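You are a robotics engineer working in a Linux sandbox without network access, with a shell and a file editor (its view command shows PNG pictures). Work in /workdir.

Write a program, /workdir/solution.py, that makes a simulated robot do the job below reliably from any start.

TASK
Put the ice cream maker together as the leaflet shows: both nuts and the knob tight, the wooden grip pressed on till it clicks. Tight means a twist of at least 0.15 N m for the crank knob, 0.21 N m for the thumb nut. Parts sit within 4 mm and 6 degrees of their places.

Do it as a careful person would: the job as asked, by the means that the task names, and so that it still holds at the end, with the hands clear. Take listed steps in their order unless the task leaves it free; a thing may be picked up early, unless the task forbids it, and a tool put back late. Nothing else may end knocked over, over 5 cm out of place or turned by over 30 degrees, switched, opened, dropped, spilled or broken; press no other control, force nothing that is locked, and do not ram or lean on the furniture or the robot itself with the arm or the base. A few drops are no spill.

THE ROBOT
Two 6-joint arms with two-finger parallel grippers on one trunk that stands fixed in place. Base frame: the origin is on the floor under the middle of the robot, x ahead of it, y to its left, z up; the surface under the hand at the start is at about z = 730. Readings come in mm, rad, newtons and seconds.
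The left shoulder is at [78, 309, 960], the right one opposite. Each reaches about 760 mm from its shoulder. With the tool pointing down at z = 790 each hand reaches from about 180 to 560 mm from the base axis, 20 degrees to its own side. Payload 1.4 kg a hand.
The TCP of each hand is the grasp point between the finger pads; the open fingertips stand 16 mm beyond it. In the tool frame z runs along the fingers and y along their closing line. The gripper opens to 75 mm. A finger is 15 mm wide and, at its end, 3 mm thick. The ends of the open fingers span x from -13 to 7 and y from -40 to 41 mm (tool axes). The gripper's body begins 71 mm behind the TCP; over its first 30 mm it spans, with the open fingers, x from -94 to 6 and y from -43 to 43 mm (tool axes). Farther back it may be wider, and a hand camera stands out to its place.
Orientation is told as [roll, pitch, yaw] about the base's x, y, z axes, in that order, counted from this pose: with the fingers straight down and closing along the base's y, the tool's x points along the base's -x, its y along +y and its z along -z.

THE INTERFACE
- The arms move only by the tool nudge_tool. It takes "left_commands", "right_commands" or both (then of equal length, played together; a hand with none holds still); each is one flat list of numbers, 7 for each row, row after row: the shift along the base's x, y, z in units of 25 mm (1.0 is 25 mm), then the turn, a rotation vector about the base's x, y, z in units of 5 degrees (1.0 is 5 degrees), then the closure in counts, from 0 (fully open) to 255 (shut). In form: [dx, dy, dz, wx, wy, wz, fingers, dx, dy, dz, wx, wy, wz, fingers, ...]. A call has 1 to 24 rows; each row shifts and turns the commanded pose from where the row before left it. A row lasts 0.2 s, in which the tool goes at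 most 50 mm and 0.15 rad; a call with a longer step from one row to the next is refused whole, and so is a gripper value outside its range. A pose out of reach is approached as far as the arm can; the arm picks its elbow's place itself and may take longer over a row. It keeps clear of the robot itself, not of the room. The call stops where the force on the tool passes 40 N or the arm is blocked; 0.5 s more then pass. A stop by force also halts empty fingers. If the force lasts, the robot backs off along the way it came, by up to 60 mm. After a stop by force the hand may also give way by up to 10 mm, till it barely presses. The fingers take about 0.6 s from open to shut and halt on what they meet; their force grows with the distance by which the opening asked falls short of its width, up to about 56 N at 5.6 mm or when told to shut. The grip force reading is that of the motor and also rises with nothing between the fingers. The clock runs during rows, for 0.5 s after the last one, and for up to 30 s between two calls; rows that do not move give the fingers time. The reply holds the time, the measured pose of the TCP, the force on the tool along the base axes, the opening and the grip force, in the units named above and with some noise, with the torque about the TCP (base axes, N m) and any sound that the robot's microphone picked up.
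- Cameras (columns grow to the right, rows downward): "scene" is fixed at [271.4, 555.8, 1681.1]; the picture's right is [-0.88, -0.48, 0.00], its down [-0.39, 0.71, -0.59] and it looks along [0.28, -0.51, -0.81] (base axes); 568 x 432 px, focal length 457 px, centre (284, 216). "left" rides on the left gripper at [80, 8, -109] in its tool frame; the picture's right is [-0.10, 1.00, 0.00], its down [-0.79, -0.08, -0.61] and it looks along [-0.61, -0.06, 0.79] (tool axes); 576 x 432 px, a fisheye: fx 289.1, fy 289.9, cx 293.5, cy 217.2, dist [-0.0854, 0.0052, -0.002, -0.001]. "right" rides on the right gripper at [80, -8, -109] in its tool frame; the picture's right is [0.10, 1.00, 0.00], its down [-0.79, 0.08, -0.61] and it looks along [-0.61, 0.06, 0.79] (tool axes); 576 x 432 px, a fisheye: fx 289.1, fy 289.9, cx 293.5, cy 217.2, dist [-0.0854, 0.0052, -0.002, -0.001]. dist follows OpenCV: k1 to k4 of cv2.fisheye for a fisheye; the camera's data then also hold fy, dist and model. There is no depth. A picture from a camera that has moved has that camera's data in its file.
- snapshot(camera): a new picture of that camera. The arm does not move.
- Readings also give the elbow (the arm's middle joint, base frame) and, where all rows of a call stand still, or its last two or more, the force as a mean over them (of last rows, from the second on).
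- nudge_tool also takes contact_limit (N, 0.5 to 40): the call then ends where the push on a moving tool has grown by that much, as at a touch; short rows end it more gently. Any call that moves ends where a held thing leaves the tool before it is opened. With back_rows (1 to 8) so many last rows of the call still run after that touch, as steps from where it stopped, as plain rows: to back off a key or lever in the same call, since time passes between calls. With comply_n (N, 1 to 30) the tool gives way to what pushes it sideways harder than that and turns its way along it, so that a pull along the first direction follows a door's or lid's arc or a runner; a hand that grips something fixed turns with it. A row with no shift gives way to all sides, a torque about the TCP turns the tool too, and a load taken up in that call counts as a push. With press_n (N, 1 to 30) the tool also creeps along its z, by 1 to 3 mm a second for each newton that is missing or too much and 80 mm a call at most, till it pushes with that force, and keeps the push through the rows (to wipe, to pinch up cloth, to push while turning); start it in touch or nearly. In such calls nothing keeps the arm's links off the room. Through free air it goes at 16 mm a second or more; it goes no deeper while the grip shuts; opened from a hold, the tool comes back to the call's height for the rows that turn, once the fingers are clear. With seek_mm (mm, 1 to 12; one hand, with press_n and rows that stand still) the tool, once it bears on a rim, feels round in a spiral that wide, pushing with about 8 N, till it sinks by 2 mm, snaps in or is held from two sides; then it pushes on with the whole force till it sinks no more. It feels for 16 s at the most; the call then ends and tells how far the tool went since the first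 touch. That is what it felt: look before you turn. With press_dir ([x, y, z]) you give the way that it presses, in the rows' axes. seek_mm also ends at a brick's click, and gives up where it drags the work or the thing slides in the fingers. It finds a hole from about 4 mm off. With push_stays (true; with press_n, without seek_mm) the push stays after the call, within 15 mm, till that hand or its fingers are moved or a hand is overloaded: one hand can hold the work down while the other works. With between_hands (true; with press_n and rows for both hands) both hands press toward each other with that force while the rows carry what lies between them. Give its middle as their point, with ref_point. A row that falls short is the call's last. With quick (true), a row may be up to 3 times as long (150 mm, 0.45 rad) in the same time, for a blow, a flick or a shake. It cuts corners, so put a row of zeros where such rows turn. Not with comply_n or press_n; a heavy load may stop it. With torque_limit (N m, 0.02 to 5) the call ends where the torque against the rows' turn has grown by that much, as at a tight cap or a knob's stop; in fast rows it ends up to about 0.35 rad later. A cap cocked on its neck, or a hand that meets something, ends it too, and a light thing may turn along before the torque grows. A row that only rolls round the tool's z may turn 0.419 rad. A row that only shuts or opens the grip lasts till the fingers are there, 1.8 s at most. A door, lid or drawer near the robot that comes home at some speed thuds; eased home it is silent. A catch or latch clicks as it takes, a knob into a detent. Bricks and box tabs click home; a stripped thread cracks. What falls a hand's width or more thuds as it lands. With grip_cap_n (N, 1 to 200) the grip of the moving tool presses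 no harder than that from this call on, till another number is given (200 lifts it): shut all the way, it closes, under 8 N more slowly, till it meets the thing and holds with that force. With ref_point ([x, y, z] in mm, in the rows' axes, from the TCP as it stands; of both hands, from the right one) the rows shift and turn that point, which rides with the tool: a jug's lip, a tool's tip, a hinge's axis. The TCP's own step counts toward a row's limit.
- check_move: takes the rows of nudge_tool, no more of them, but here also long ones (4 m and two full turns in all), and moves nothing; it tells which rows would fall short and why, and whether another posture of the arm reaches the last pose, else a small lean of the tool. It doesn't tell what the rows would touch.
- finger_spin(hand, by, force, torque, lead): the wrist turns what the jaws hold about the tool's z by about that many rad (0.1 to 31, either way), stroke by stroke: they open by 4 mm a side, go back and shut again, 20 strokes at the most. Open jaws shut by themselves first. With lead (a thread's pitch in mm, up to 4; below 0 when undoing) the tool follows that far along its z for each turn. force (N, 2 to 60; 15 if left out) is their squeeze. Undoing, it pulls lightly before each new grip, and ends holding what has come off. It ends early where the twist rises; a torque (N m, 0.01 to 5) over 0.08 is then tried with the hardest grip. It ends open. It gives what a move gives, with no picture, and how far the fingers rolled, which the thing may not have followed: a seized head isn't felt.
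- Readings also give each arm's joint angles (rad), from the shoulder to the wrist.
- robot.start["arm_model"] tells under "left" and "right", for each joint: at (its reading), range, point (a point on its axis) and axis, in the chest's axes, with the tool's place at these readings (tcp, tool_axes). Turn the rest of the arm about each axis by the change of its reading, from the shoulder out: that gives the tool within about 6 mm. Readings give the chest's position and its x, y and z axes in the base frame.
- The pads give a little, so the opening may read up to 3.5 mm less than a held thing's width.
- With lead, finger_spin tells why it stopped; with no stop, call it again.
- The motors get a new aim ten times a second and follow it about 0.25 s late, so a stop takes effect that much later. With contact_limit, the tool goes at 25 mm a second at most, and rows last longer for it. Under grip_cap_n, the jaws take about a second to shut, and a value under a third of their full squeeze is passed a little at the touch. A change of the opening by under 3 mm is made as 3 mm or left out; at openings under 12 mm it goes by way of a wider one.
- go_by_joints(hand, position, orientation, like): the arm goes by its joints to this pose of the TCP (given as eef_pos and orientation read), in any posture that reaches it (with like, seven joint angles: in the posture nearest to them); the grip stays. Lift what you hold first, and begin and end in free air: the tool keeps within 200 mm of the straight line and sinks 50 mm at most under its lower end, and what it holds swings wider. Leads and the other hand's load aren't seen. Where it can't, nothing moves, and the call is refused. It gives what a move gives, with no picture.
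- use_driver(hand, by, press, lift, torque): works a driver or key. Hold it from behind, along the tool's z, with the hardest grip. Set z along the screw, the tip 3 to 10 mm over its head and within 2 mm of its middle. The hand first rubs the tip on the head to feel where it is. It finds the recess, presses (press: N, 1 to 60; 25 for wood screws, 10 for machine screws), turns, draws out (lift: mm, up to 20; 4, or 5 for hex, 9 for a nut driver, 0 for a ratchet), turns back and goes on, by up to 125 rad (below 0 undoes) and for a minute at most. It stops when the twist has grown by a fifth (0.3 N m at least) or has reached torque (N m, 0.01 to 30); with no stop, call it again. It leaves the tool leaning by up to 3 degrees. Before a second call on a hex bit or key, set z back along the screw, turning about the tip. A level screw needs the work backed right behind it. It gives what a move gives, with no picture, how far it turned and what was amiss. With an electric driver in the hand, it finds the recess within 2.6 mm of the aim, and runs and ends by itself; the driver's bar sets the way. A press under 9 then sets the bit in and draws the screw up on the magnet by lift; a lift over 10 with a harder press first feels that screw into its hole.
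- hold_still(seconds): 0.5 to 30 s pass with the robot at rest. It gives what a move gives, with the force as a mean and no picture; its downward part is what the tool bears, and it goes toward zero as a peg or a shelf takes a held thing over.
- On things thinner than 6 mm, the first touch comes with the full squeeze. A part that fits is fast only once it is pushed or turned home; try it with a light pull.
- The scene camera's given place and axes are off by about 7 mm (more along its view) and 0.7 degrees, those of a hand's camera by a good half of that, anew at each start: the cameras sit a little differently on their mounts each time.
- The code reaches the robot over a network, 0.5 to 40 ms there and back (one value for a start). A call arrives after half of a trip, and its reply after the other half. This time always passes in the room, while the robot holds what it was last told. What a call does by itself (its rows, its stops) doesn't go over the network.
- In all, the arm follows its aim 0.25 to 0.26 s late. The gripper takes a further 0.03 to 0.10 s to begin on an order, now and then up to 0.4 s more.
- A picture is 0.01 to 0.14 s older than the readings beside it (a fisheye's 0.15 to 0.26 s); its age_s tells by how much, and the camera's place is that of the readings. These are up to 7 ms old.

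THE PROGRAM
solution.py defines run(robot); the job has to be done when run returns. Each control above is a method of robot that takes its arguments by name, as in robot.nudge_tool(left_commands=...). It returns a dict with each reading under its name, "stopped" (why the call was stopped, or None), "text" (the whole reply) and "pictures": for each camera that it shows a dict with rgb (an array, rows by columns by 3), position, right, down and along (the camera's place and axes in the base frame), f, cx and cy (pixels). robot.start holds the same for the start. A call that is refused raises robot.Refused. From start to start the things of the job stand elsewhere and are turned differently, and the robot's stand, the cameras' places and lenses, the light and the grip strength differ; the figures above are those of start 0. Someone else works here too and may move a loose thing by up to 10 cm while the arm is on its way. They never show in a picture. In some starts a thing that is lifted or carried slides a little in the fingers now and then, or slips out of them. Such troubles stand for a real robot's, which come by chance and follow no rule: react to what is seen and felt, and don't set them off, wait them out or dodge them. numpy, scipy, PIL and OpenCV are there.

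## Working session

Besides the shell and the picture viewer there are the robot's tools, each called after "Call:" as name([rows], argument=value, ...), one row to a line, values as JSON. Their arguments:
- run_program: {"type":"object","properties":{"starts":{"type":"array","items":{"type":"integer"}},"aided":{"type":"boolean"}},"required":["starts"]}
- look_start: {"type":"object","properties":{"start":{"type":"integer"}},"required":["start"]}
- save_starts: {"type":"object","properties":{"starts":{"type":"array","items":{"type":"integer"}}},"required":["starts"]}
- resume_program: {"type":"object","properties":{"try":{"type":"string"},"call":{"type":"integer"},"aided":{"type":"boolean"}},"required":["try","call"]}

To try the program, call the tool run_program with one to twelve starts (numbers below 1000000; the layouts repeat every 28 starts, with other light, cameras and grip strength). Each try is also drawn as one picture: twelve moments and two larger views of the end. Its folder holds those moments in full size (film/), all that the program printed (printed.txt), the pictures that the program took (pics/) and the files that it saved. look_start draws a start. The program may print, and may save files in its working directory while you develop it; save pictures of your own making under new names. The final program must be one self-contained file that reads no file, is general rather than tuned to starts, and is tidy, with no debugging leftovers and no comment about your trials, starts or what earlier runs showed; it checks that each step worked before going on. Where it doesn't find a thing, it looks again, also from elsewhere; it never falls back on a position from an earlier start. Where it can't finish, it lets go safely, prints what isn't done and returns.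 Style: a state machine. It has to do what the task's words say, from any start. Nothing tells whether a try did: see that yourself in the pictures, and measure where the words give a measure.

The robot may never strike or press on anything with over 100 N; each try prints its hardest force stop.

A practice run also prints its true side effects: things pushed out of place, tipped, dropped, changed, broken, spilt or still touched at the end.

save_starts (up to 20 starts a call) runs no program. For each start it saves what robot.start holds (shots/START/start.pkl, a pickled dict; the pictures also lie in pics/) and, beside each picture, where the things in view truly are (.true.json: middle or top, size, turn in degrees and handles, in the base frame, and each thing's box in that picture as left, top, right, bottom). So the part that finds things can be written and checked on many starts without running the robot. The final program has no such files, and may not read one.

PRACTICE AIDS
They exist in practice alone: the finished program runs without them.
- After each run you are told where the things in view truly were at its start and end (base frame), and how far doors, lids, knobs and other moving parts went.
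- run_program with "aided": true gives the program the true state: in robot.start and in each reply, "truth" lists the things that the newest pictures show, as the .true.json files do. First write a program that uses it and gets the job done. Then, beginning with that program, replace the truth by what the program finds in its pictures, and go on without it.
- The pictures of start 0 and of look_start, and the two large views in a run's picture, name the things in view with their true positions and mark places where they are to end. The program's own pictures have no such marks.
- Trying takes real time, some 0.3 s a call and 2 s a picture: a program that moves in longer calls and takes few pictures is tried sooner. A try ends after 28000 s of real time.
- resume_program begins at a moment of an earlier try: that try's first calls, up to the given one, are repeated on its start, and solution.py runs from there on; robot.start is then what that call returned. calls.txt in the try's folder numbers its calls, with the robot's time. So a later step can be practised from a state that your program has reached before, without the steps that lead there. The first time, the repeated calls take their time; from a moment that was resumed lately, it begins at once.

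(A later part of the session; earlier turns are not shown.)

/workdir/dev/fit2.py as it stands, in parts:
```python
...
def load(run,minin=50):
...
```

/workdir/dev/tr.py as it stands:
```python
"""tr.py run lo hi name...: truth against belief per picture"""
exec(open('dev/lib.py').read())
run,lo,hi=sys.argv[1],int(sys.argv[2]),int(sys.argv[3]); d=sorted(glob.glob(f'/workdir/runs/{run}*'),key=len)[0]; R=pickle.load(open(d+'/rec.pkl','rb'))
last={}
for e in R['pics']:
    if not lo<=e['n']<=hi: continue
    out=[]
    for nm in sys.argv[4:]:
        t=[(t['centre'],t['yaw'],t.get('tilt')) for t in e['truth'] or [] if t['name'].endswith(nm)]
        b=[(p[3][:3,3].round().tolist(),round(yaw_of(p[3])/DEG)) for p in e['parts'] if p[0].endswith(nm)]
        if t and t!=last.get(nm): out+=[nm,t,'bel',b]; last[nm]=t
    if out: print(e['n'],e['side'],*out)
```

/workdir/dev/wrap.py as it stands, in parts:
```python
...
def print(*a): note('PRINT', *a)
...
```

View /workdir/v/a.png

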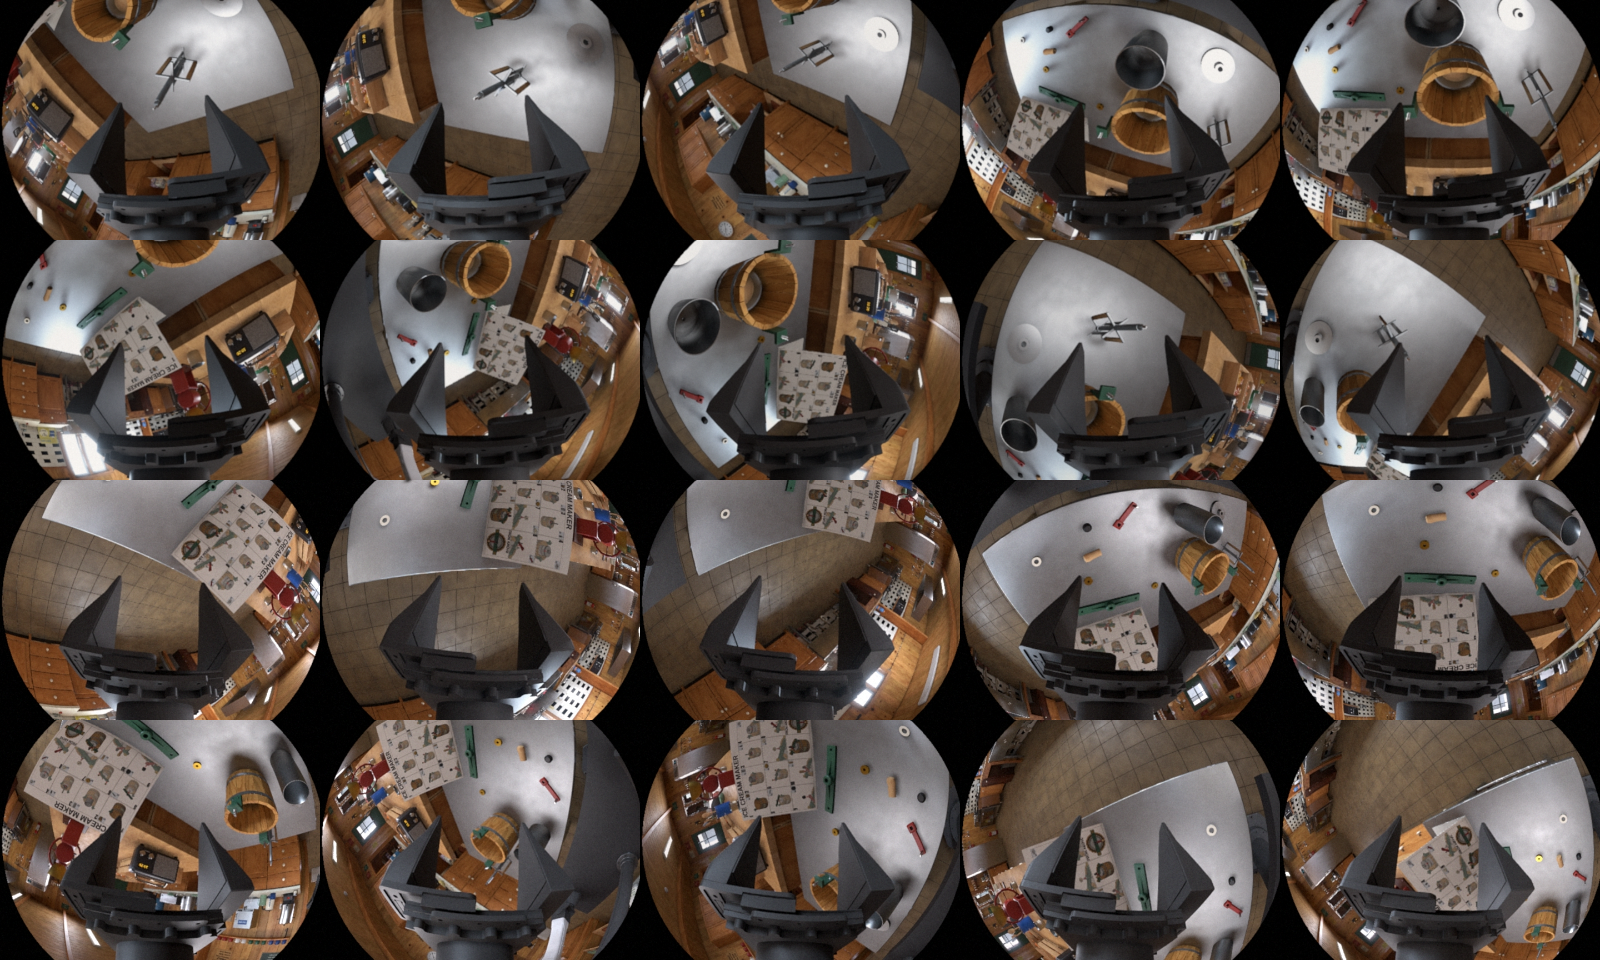

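```bash
cd /workdir && python3 - <<'EOF'
import pickle,numpy as np
R=pickle.load(open('/workdir/runs/056_start43/rec.pkl','rb'))
for n,name,kw,e in R['log']:
    if 1046<=n<=1062 and 'right_eef_pos' in e: print(n,e['right_eef_pos'],np.round(np.degrees(np.delete(e['right_joint angles'],2)),1),e['right_gripper_width'],[l for l in e['text'].split('\n') if 'reach' in l])
EOF
python3 dev/m.py 056_start43 1015 1090 | cut -c1-110; python3 dev/m.py 056_start48 626 700 | cut -c1-110; python3 dev/tr.py 056_start48 600 780 nut frame | cut -c1-250
```

```text
1046 [332.3, 214.6, 1016.9] [  79.2   63.8   40.6   50.1  167.1 -114.4] 21.0 []
1047 [333.1, 214.6, 1013.9] [  79.1   64.2   40.6   49.6  167.2 -113.9] 21.0 []
1048 [333.5, 215.5, 997.7] [  79.1   64.8   42.5   48.   166.5 -114.6] 21.0 []
1049 [329.2, 216.3, 997.9] [  79.5   68.8   36.4   52.4  170.2 -111.1] 21.0 []
1050 [330.0, 214.7, 1001.6] [  79.4   69.2   34.7   54.4  170.3 -110.1] 39.1 []
1051 [323.8, 213.8, 1000.8] [  80.    74.7   24.8   64.3  172.7 -105. ] 39.1 ["right hand out of reach, approached as far as the arm can: row 3 (row 3: the arm can't take that pose from this posture; short by 6.0 mm and 0.017 rad)"]
1052 [323.8, 213.8, 1002.1] [  80.    75.6   22.7   65.7  172.7 -104.5] 39.1 []
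1053 [323.4, 213.4, 1002.8] [  80.    76.2   21.2   67.   172.7 -103.8] 39.1 []
1054 [323.2, 212.7, 1004.6] [  80.    76.6   20.    68.2  172.7 -103.2] 39.1 []
1055 [323.4, 213.1, 1004.3] [  80.    77.    19.3   68.1  172.7 -103.2] 67.2 []
1056 [323.4, 213.1, 1004.3] [  80.    77.    19.3   68.1  172.7 -103.2] 67.2 []
1057 [323.2, 213.0, 1005.6] [  80.    77.5   18.1   69.   172.7 -102.8] 67.2 []
1058 [322.3, 212.9, 1008.5] [  80.1   77.4   17.4   69.6  172.7 -102.5] 67.2 []
1059 [322.2, 212.5, 1010.3] [  80.1   77.4   17.2   69.9  172.7 -102.4] 75.0 []
1060 [322.1, 212.5, 1010.3] [  80.1   77.4   17.1   69.9  172.7 -102.4] 75.0 []
1061 [322.1, 212.1, 1014.7] [  80.1   77.2   16.4   70.1  172.7 -102.3] 75.0 []
1062 [322.0, 212.1, 1014.7] [  80.1   77.3   16.4   70.1  172.7 -102.3] 75.0 []
1018 see wooden grip 0.52/123 0.52/123 [-1.7 -0.1 0.4] [0 0 0.4]
1019 PLAN
1019 FETCH wooden grip right lean 10 [420 -179.] -> [326. 219.]
1022 see wooden grip 0.75/111 [-0.7 -0.6 -0.6] [0 0 -0.6]
1030 see wooden grip 0.79/103 [-0.3 0.3 -0.1] [0 0 0.3]
1031 INSERT
1035 see wooden grip 0.82/105 [0 0.2 0.4] [0 -0.3 0]
1035 see crank 0.45/80 0.46/83 [-0.1 -0.1 -0.1] [-0.1 0 -0.8]
1041 see wooden grip 0.75/106 [-0.3 0 0.1] [0 0.2 0]
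1041 see crank 0.53/127 0.54/128 [-0.1 -0.3 -0.2] [0.1 0.1 -0.1]
1048 lower from 29.9 to 2.3 (2.0) in 3 [0.4 0.7] [0 0.6 0.1]
1051 TEXT right hand out of reach, approached as far as the arm can: row 3 (row 3: the arm can't take that pos
1051 at insert:2575 let_go:2011 rise:1988 settle:1041 glide:1027 send:994
1051 PRINT Setback: the right arm did not get through (out of reach).
1051 RECOVER
1055 at recover:2611 withdraw:2058 back_off:2019 glide:1027 aims_along:1020 motors_for:969
1055 PRINT Setback: a pose is out of the right arm's reach.
1055 RECOVER
1059 at recover:2611 withdraw:2058 back_off:2019 glide:1027 aims_along:1020 motors_for:969
1059 PRINT Setback: a pose is out of the right arm's reach.
1059 RECOVER
1061 PLAN
1061 LOCATE
1063 see crank 0.57/117 [-0.1 0.4 -0.4] [0.2 0.2 0.5]
1063 see wooden grip 0.73/124 [-0.4 -0.2 0.9] [-0.2 -0.3 -1.]
1064 PRESS
1069 see crank 0.57/113 [-0.3 -0.3 0.5] [-0.2 -0.3 2.1]
1069 see wooden grip 0.57/98 [-0.7 -0.1 1.] [-0.5 0.2 -0.3]
1074 lower from 3.8 to 0.5 (-1.0) in 2 [-0.9 -0.3] [0 -0.2 0.3]
1075 TEXT heard: snap
1078 CHECK
1080 see crank 0.61/111 [-0.1 0.3 0.6] [-0.1 -0.1 0.2]
1080 see wooden grip 0.61/98 [-0.7 0 2.4] [-0.3 0.4 -0.2]
1081 PLAN
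1081 truth wooden grip [-42.8 59. 229.] yaw -249.00 tilt 0
1081 FINISH
626 PLAN
627 FETCH top frame left lean 20 [477. -55.] -> [320 170]
630 see top frame 0.71/556 [3.3 -12.5 -2.7] [-0.1 -0.1 -0.6]
636 at fetch:2552 take:2072 close_on:1995
636 PRINT Setback: the fingers do not get to the top frame.
636 RECOVER
642 PLAN
642 FETCH top frame left lean 30 [480 -66.] -> [318. 169.]
645 see top frame 0.71/562 [1.3 0.2 0.5] [-0.1 -0.1 0]
654 see top frame 0.63/514 [-1. 1.9 -0.7] [0 0 -1.]
655 INSERT
659 see top frame 0.63/523 [-0.3 0 -0.4] [0.1 0.1 3.8]
659 see dasher 0.28/70 0.34/63 [-0.5 -0.2 -0.5] [0.2 -0.4 -10.2] NONE
663 see top frame 0.62/520 [-0.1 0 0.1] [0.1 -0.2 0.2]
663 see dasher 0.47/29 0.49/29 [0.1 0.1 0.1] [-0.1 0.1 -0.3]
675 lower from 63.7 to 0.3 (0.0) in 10 [-0.2 0.4] [0 0 0.1]
679 CHECK
681 see top frame 0.61/506 [-0.7 2. -0.1] [-0.3 -0.2 0.2]
682 PLAN
682 truth top frame [0.9 0.5 181.] yaw 0.00 tilt 0
683 FETCH nut right lean 0 [468. -199.] -> [400 0]
686 see nut 0.66/94 [-1.1 4.4 0.2] [0 0 0]
690 at fetch:2552 take:2072 close_on:1998
690 PRINT Setback: the fingers have not closed on the nut.
690 RECOVER
696 PLAN
696 FETCH nut right lean 10 [466. -195.] -> [398. 0]
699 see nut 0.13/102 0.14/107 [-21.3 -3.2 -2.4] [0.1 0 0] NONE
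699 at fetch:2552 take:2069 see_loose:1816
699 PRINT Setback: the nut is not where it was.
700 RECOVER
614 -1 nut [([461.0, -206.0, 737.0], -56.0, 0), ([587.0, 31.0, 737.0], 148.0, 0)] bel [([468.0, -199.0, 729.0], 0), ([593.0, 37.0, 731.0], 0)] frame [([472.0, -64.0, 796.0], -29.0, 0)] bel [([479.0, -55.0, 785.0], -29)]
625 -1 frame [([472.0, -69.0, 744.0], -30.0, 0)] bel [([479.0, -60.0, 730.0], -30)]
654 1 frame [([470.0, -67.0, 783.0], -31.0, 1)] bel [([483.0, -71.0, 771.0], -30)]
659 1 frame [([316.0, 169.0, 1018.0], 67.0, 1)] bel [([326.0, 171.0, 1004.0], 63)]
663 1 frame [([310.0, 159.0, 992.0], 63.0, 1)] bel [([320.0, 161.0, 978.0], 63)]
681 1 frame [([315.0, 160.0, 925.0], 63.0, 0)] bel [([325.0, 160.0, 911.0], 63)]
699 -1 nut [([371.0, -247.0, 737.0], -52.0, 0), ([587.0, 31.0, 737.0], 148.0, 0)] bel [([467.0, -195.0, 729.0], 0), ([593.0, 37.0, 731.0], 0)]
```

```bash
cd /workdir; ls dev/src; wc -l dev/src/*; cat dev/src/75_plans.py
```

```text
10_geometry.py
20_meshes.py
25_shapes.py
30_pictures.py
40_fitting.py
50_calibration.py
55_finding.py
60_arms.py
70_world.py
72_handling.py
75_plans.py
78_seeing.py
80_skills.py
90_job.py
   243 dev/src/10_geometry.py
   103 dev/src/20_meshes.py
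    96 dev/src/25_shapes.py
   109 dev/src/30_pictures.py
   119 dev/src/40_fitting.py
   121 dev/src/50_calibration.py
   103 dev/src/55_finding.py
   195 dev/src/60_arms.py
   278 dev/src/70_world.py
   130 dev/src/72_handling.py
   285 dev/src/75_plans.py
   143 dev/src/78_seeing.py
   500 dev/src/80_skills.py
   208 dev/src/90_job.py
  2633 total


# ------------------------------------------------------------------- plans

@dataclass
class Transfer:
    """An arm takes a part with the tool at pick, and lets go of it with the tool at drop."""
    part: Part
    arm: Arm
    grasp: Grasp
    pick: np.ndarray
    drop: np.ndarray
    seats: bool = False

    def __post_init__(self):
        self.end = self.drop @ inverse(self.pick) @ self.part.pose


@dataclass
class Site:
    """A pose of the tub at which the arm can screw on the nuts and the knob."""
    arm: Arm
    pose: np.ndarray
    reached: bool = False


def seats_of(world, part, site):
    """The places where the part belongs. The crank is to point at the hand that will hold it."""
    handling = HANDLING[part.shape]
    host = world.part(handling.host).pose
    if part.shape is NUT:
        seats = [levelled(turned @ pose(handling.seat)) for turned in turns(host, np.pi)]
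        others = [other for other in world.assembly() if other.shape is NUT and other is not part]
        return [seat for seat in seats if all(apart(seat, other.pose) > 50 for other in others)]
    seat = levelled(host @ pose(handling.seat))
    if part.shape is CRANK:
        wanted = bearing(arm_base(-site.arm.side) - seat[:3, 3])
        return [upright(seat[:3, 3], wanted + wrap(yaw_of(seat) - wanted, handling.seat_period))]
    return [seat]


def table_stations(arm, handling, tool):
    return [above(tool, handling.lift), above(tool, 4)]


def seat_stations(arm, handling, tool):
    low = raised(tool, handling.stop + 1)
    poses = [raised(tool, handling.travel + 4), raised(low, 3), arm.within_reach(raised(tool, handling.travel + 25))]
    if handling.twist:
        poses += [spun(low, low[:3, 3], -angle * DEG) for angle in (45, 90, 135)]
    return poses


def holds(world, part, poses, stations, among, narrower=0):
    """For each (arm, grasp) that suits the part in one of these poses: the cost and the tool's pose."""
    handling, found = HANDLING[part.shape], {}
    space = lru_cache(None)(lambda arm, opening: world.space(arm, opening, but=[part]))
    for arm, grasp in among:
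        tools = [T @ grasp.tool for T in poses]
        tools = [tool for tool in tools if arm.angles_for(tool) is not None]
        if tools:
            choices = [stations(arm, handling, tool) for tool in tools]
            cost, index = space(arm, grasp.opening - narrower).station(choices)
            if index is not None:
                found[arm, grasp] = cost + grasp.cost + part.bad_holds.count((arm, grasp)) / 2, tools[index]
    return found


def picks_at(world, part, T, among=None):
    handling = HANDLING[part.shape]
    among = itertools.product(world.rig.arms, handling.grasps) if among is None else among
    return holds(world, part, turns(T, handling.grasp_period), table_stations, among)


def seating_holds(part, site, arms):
    handling = HANDLING[part.shape]
    if handling.twist:
        return [(site.arm, handling.grasps[0])]
    return [(arm, grasp) for arm in arms for grasp in handling.grasps if not grasp.spare]


def seatings(world, part, site):
    """The holds with which the part can be set in its place."""
    period = 2 * np.pi if part.shape is CRANK else HANDLING[part.shape].seat_period
    poses = [turned for seat in seats_of(world, part, site) for turned in turns(seat, period)]
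    return holds(world, part, poses, seat_stations, seating_holds(part, site, world.rig.arms), narrower=16)


def cheapest(part, picks, drops, seats=False):
    key = min((key for key in picks if key in drops), key=lambda key: picks[key][0] + drops[key][0], default=None)
    return key and Transfer(part, *key, picks[key][1], drops[key][1], seats)


def intrudes(points, zone, margin=28):
    """Whether a thing with these points comes near the zone."""
    return np.isfinite(zone.query(points, distance_upper_bound=margin)[0]).any(-1)


APRON = Mesh(lathe((145, 0), (145, 10)))


def tubs_way(world, site):
    """The zone that the tub passes on its way to the site, with room for the hands there and behind it."""
    way = [between(world.part(TUB).pose, site.pose, share) for share in np.linspace(0, 1, 12)]
    aprons = [apply(T, APRON.skin(20)) for T in (site.pose, pose((100, site.pose[1, 3], TABLE)))]
    return cKDTree(np.vstack([*aprons, *[apply(T, TUB.mesh.skin(20)) for T in way]]))


def free_spots(world, part, shape, zone, arms):
    """Poses of the part, resting as this shape, on free table outside the zone and near these arms. Handiest first."""
    period = HANDLING[part.shape].grasp_period if abs(shape.rest[2, 2]) > 0.99 else 2 * np.pi
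    yaws = np.arange(0, period - 0.01, 30 * DEG) if period else [yaw_of(part.pose)]
    spots = np.array([lying(shape, upright((x, y, 0), yaw))
                      for x in range(140, 680, 20) for y in range(-760, 761, 20) for yaw in yaws])
    radii = np.array([length(spots[:, :2, 3] - arm_base(arm.side)[:2]) for arm in arms]).min(0)
    keep = (radii > 200) & (radii < 680) & (world.on_table(spots[:, :3, 3]) > 35)
    keep &= body_gaps(spots[:, :3, 3] + 90 * UP) > 50
    spots, radii = spots[keep], radii[keep]
    skin = shape.mesh.skin(12)
    points = skin[::len(skin) // 60 + 1] @ spots[:, :3, :3].transpose(0, 2, 1) + spots[:, None, :3, 3]
    gaps = cKDTree(world.obstacles(part)[::3, :2]).query(points[..., :2], distance_upper_bound=70)[0].min(1)
    edges = world.on_table(points).min(1)
    costs = (length(spots[:, :2, 3] - part.pose[:2, 3]) / 300 + np.maximum(radii - 400, 0) / 80
             + np.maximum(70 - gaps, 0) / 20 + np.maximum(70 - edges, 0) / 40)
    keep = (gaps > 28) & (edges > 20) & ~intrudes(points, zone, 50)
    return spots[keep][costs[keep].argsort()]


def plan_moving(world, part, zone, picks, wanted, stance=None):
    """The transfer by one of the picks to a free spot outside the zone, and a wanted pick from there."""
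    period = HANDLING[part.shape].grasp_period or 45 * DEG

    def reaching(keys, spot):
        return [(arm, grasp) for arm, grasp in keys
                if any(arm.angles_for(turned @ grasp.tool, 2 * DEG) is not None for turned in turns(spot, period))]

    arms = {arm for arm, _ in wanted}
    spots = free_spots(world, part, stance or part.stance, zone, arms) if picks and wanted else []
    tried = (spot for spot in spots[:4000] if reaching(wanted, spot) and reaching(picks, spot))
    for spot in itertools.islice(tried, 150):
        drops = picks_at(world, part, spot, picks)
        onward = drops and picks_at(world, part, spot, wanted)
        if onward:
            return [cheapest(part, picks, drops), cheapest(part, onward, onward)]
    return None


def plan_righting(world, part, zone):
    """The transfer that tips a fallen part towards upright, if need be after one to a better place."""
    tipping, plain = (list(itertools.product(world.rig.arms, grasps_across(part.shape, part.stance, leans)))
                      for leans in (TIPPING_LEANS, PLAIN_LEANS))
    tipped = part.shape.turned(rot_y(-HANDLING[part.shape].tipping) @ part.stance.rest[:3, :3])
    tips = picks_at(world, part, part.pose, tipping)
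    return (plan_moving(world, part, zone, tips, tips, tipped)
            or plan_moving(world, part, zone, picks_at(world, part, part.pose, plain + tipping), tipping))


def plan_putting_down(world, part):
    """The transfer of a held part to a free spot nearby, or just over one if the fingers stand out below it.

    If it cannot be stood on the table as it is held, it is laid down as it hangs.
    """
    hold = part.carrier, Grasp(inverse(part.local), part.carrier.opening)
    hanging = part.shape.turned(tool_axes(0, 15 * DEG) @ part.local[:3, :3])
    for stance, height in [*itertools.product(part.shape.stances, (0, 7)), (hanging, 0), (hanging, 15)]:
        for spot in free_spots(world, part, stance, cKDTree(world.part(TUB).skin), hold[:1])[:300]:
            for _, drop in picks_at(world, part, raised(spot, height), [hold]).values():
                return Transfer(part, *hold, part.carrier.pose, drop)
    return None


def first_step(world, site, part, plan, zone, patience=2):
    """The first transfer of the plan for a part, or one that takes a hindering part out of its way."""
    transfers = plan(world)
    if transfers or not patience:
        return transfers and transfers[0]
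    transfers = plan(world.without(other for other in world.loose() if other is not part))
    if not transfers:
        return None
    needed = [skin_of(arm_balls(step.arm, step.arm.angles_for(tool), hand_balls(round(step.grasp.opening))))
              for step in transfers for tool in (step.pick, step.drop)]
    needed = cKDTree(np.vstack([*needed, apply(transfers[0].end, part.shape.mesh.skin(12))]))
    hindering = [other for other in world.loose() if other is not part and intrudes(other.skin, needed)]
    return plan_clearing(world, site, hindering, cKDTree(np.vstack([zone.data, needed.data])), patience - 1)


def plan_clearing(world, site, parts, zone, patience=2):
    """A transfer towards taking these parts out of the zone, best to where they can be fitted from."""
    def plan(world):
        if part.has_fallen:
            return plan_righting(world, part, zone)
        picks = picks_at(world, part, part.pose)
        arms = world.rig.arms if part.shape in (CRANK, GRIP) else [site.arm]
        return (plan_moving(world, part, zone, picks, seating_holds(part, site, arms))
                or plan_moving(world, part, zone, picks, picks))

    for depth, part in itertools.product(range(patience + 1), parts):
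        transfer = first_step(world, site, part, plan, zone, depth)
        if transfer:
            return transfer
    return None


def plan_fitting(world, site, part):
    """The next transfer towards fitting the part."""
    def plan(world):
        if part.has_fallen:
            return plan_righting(world, part, zone)
        picks, drops = picks_at(world, part, part.pose), seatings(world, part, site)
        direct = cheapest(part, picks, drops, seats=True)
        return [direct] if direct else plan_moving(world, part, zone, picks, drops)

    zone = cKDTree(world.part(TUB).skin)
    return first_step(world, site, part, plan, zone)


def is_workable(world, site, leeway):
    """Whether the site's arm can turn the nuts and the knob there, and the other can reach the crank."""
    arm, centre = site.arm, site.pose[:3, 3]
    for x, height in ((0, 256), (STUD_X, 220), (-STUD_X, 220)):
        point = apply(site.pose, (x, 0, height))
        outward = bearing(point - arm_base(arm.side))
        if any(arm.angles_for(pose(point, tool_axes(outward + roll * DEG)), leeway) is None for roll in (-50, 0, 50)):
            return False
    across = bearing(centre - arm_base(-arm.side))
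    holder = pose(centre + 240 * UP - 45 * heading(across), tool_axes(across, np.pi / 2))
    return world.rig.other(arm).angles_for(holder, 5 * DEG + leeway) is not None


def site_as_it_stands(world):
    """The tub's present place as a site, or None if it will not do."""
    sites = [Site(arm, world.part(TUB).pose, reached=True) for arm in world.rig.arms]
    return next((site for site in sites
                 if is_workable(world, site, 1.5 * DEG) and world.on_table(site.pose[:3, 3]) > 55), None)


def choose_site(world):
    """The place for the tub that takes the least clearing, dragging and handing over."""
    tub, best = world.part(TUB).pose, (np.inf, None)
    skins = [part.skin[::5] for part in world.loose()]
    for arm, radius, angle in itertools.product(world.rig.arms, range(270, 350, 10), np.arange(-60, 61, 4) * DEG):
        centre = arm_base(arm.side) * (1, 1, 0) + TABLE * UP + radius * heading(angle)
        turn = wrap(angle + np.pi / 2 - yaw_of(tub), np.pi)
        site = Site(arm, upright(centre, yaw_of(tub) + turn))
        if world.on_table(centre) < 78 or not is_workable(world, site, 5 * DEG):
            continue
        way = tubs_way(world, site)
        cost = (sum(intrudes(skin, way) for skin in skins) + 5 * intrudes(world.clutter, way)
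                + apart(tub, site.pose) / 120 + max(0, 110 - world.on_table(centre)) / 40
                + apart(site.pose, pose(arm_base(-arm.side))) / 100)
        best = min(best, (cost, site), key=lambda choice: choice[0])
    if best[1] is None:
        raise Setback("no place is found for the tub")
    return best[1]


def plan_drag(world, site):
    """The hold on the tub's wall that takes it farthest towards the site, in a list."""
    tub, best = world.part(TUB), (-np.inf, None)
    way = [between(tub.pose, site.pose, share) for share in np.linspace(0, 1, 9)]
    for arm in world.rig.arms:
        at_tub = world.space(arm, TUB_GRASPS[0].opening)
        on_way = world.space(arm, TUB_GRASPS[0].width, but=world.assembly())
        for grasp in TUB_GRASPS:
            pick = tub.pose @ grasp.tool
            angles = list(itertools.takewhile(lambda q: q is not None, (
                arm.angles_for(T @ grasp.tool, 4 * DEG) for T in way)))
            leading = unit((pick - tub.pose)[:2, 3]) @ unit((site.pose - tub.pose)[:2, 3])
            bonus = 1.5 * leading - grasp.cost
            if len(angles) < 3 or len(angles) + bonus <= best[0]:
                continue
            count = len(list(itertools.takewhile(lambda q: on_way.clearance(q) > 20, angles)))
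            merit = count + bonus - at_tub.station([[raised(pick, 50), pick]])[0] / 2
            if count >= 3 and merit > best[0]:
                best = merit, [Transfer(tub, arm, grasp, pick, way[count - 1] @ grasp.tool)]
    return best[1]


def plan_bringing_tub(world, site):
    """The next transfer towards having the tub at the site."""
    zone = tubs_way(world, site)
    in_the_way = [part for part in world.loose() if intrudes(part.skin, zone)]
    if in_the_way:
        return plan_clearing(world, site, in_the_way, zone)
    return first_step(world, site, world.part(TUB), lambda world: plan_drag(world, site), zone)
```

```bash
cd /workdir; cat dev/src/78_seeing.py
```

```text
# ------------------------------------------------------------------ seeing

def sighting(mesh, prior, doubt, picture, scenery, guesses=(), needed=0.33):
    """The mesh's pose in the picture, or None if less than the needed share of its outline is there.

    If it fits poorly, it is sought farther off and at the guesses, pairs of a pose and its doubt.
    """
    result = fit(mesh, prior, doubt, [picture], scenery)
    if result.support < 0.55:
        others = [fit(mesh, *guess, [picture], scenery) for guess in ((prior, 9 * doubt), *guesses)]
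        others = [other for other in others if other.support * other.count > result.support * result.count]
        best = max(others, key=lambda other: other.support, default=result)
        result = best if best.support > result.support + 0.08 else result
    return result.pose if result.support > needed and result.count > 15 else None


def see(world, part, picture, doubt, guesses=()):
    """Corrects the part's pose by the picture. Returns whether that shows it."""
    T = sighting(part.shape.mesh, part.pose, doubt, picture, world.scenery(part), guesses)
    if T is not None:
        part.put(T, part.carrier)
    return T is not None


def see_loose(world, part, picture):
    """Corrects the pose of a part that stands on the table, or lies askew on other things."""
    stands, T = part.skin[:, 2].min() < TABLE + 8, settled(part.shape, part.pose)
    if stands:
        part.put(moved(T, part.middle - apply(T, part.shape.middle)), None)
    if not see(world, part, picture, spread(3, 2, 0.3 if stands else 3, 3 if part.stance.period else 0)):
        part.lost = True
        raise Setback(f"the {part.shape.name} is not where it was")


def see_stance(world, part, pictures):
    """Tells from close pictures which way up the part lies, and where."""
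    scenery, best = world.scenery(part), (0, None)
    reach = 50 + 1.5 * length(part.shape.middle)
    overview = Overview(pictures, scenery, part.middle[:2] - reach, part.middle[:2] + reach, 1.0)
    for stance in part.shape.stances:
        places = [T for _, T in overview.candidates(stance, 1)]
        if stance is part.stance:
            places.append(settled(part.shape, part.pose) @ inverse(stance.rest))
        step = 2 * np.pi if not stance.period else 30 * DEG if length(stance.middle) < 20 else np.pi / 2
        for guess in [turned for T in places for turned in turns(T, step)]:
            doubt = spread(2.5, 2, 0.3, 10 if step < 1 else 3 if stance.period else 0)
            fits = [fit(stance.mesh, guess @ stance.rest, doubt, [picture], scenery) for picture in pictures]
            merits = [(result.support - 0.3) * result.count for result in fits]
            best = max(best, (sum(merits), fits[np.argmax(merits)].pose), key=lambda choice: choice[0])
    if best[1] is None:
        part.false_finds.append(part.middle)
        part.lost = True
        raise Setback(f"the {part.shape.name} is not seen from close by")
    part.put(best[1], None)
    part.unsure, part.false_finds = False, []


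def see_in_hand(world, part, picture, size):
    """Sees how the part sits in the fingers, even if it has slid, swung or turned. Returns whether it is there."""
    pads = part.carrier.pose @ pose((0, 0, 8))
    slid = [raised(part.pose, -slide) for slide in np.arange(0, min(part.skin[:, 2].max() - pads[2, 3] + 6, 60), 8)]
    swung = [pads @ pose(rotation=rot_y(angle * DEG)) @ inverse(pads) @ part.pose
             for angle in (-60, -45, -30, -15, 15, 30, 45, 60)]
    turned = [spun(part.pose, pads[:3, 3], angle * DEG) for angle in (-33, -20, -8, 8, 20, 33) if part.shape.period]
    guesses = [(T, play(T, pads, vec(3, 1, 3), vec(1, 6, 1))) for T in slid + swung]
    guesses += [(T, play(T, levelled(pads), vec(2, 2, 2), vec(1.5, 1.5, 4))) for T in turned]
    return see(world, part, picture, play(part.pose, pads, size * vec(1.2, 0.6, 1.2), size * vec(1, 1.5, 1)), guesses)


def standing(tub):
    """The tub's pose, set upright about its top."""
    return levelled(tub.pose @ pose(180 * UP)) @ pose(-180 * UP)


def see_assembly(world, picture, size=1.0, spin=0.5):
    """Corrects the pose of the tub with all that is in it, if enough of it is in view.

    A level hand's camera sees it from the side, where its outline is faint.
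    Without the frame, only its lugs show whether it has been turned.
    """
    tub, parts = world.part(TUB), [part for part in world.assembly() if part.fitted or part.shape is TUB]
    mesh = Mesh(*[placed(inverse(tub.pose) @ part.pose, solid) for part in parts for solid in part.shape.mesh.solids])
    prior = standing(tub)
    doubt = play(prior, raised(prior, 180), size * vec(2.5, 2.5, 2), vec(0.4, 0.4, spin))
    needed = 0.33 if tilt_of(picture.tool) > 112 * DEG else 0.2
    turned = [(spun(prior, prior[:3, 3], angle * DEG), 9 * doubt) for angle in (-14, -7, 7, 14)]
    T = sighting(mesh, prior, doubt, picture, world.scenery(*parts), turned * (not world.part(FRAME).fitted), needed)
    if T is not None:
        tub.put(T, None)
    elif len(Trace(mesh, prior, picture, [*world.scenery(*parts), *picture.hand()], 700).pixels) > 30:
        tub.lost = True
        raise Setback("the tub is not where it was")


def see_on_tub(world, part, picture, size=1.0, heights=()):
    """Corrects the pose of a part of the assembly, which may be stuck this much higher. Returns whether it is seen."""
    droop = 4 if part.shape is CRANK and not world.part(KNOB).fitted else 1
    doubt = play(part.pose, part.pose, size * vec(1, 1, 1.5), vec(1, droop, 3 if part.shape.period else 0))
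    return see(world, part, picture, doubt, [(raised(part.pose, height), 4 * doubt) for height in heights])


def redness(world, T, picture):
    """The share of the crank that looks red in the picture if it has this pose."""
    points = apply(T, CRANK.mesh.skin(3))
    seen = picture.sees(points, [(CRANK.mesh, T), *world.scenery(world.part(CRANK)), *picture.hand()])
    red, blue, _ = read(picture.tints, picture.project(points)[None])[0, seen].T
    return np.sum((red > 0.15) & (abs(blue) < 0.45 * red + 0.03)) / max(len(red), 30)


def see_crank(world, picture, size=1.0, heights=()):
    """Corrects the pose of the crank on its shaft, on which it may have turned. Returns whether it is seen."""
    crank = world.part(CRANK)
    before = crank.pose
    turned = [spun(before, before[:3, 3], angle * DEG) for angle in range(0, 360, 6)]
    for prior in (before, max(turned, key=lambda T: redness(world, T, picture))):
        crank.put(prior, crank.carrier)
        if see_on_tub(world, crank, picture, size, heights) and redness(world, crank.pose, picture) > 0.15:
            return True
    crank.put(before, crank.carrier)
    return False


def see_placed(world, part, picture):
    """Whether the picture shows a part that was set on the assembly. The wooden grip goes round with the crank."""
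    heights = np.arange(8, HANDLING[part.shape].travel, 8)
    see_assembly(world, picture)
    if part.shape is CRANK:
        return see_crank(world, picture, heights=heights)
    if part.shape is GRIP and see_crank(world, picture):
        pin = apply(world.part(CRANK).pose, HANDLING[GRIP].seat)
        part.put(upright((*pin[:2], part.pose[2, 3])), part.carrier)
    return see_on_tub(world, part, picture, heights=heights)


def see_seat(world, part, picture, size):
    """Corrects the poses of what the part is to sit on. The dasher and the crank have some play."""
    see_assembly(world, picture, size)
    if part.shape in (LID, FRAME, BUSHING, CRANK):
        see(world, world.part(DASHER), picture, spread(0.3, 0.3, 0.7 if part.shape is LID else 0.15, 3))
    if part.shape is GRIP:
        see_crank(world, picture, 0.5)
```

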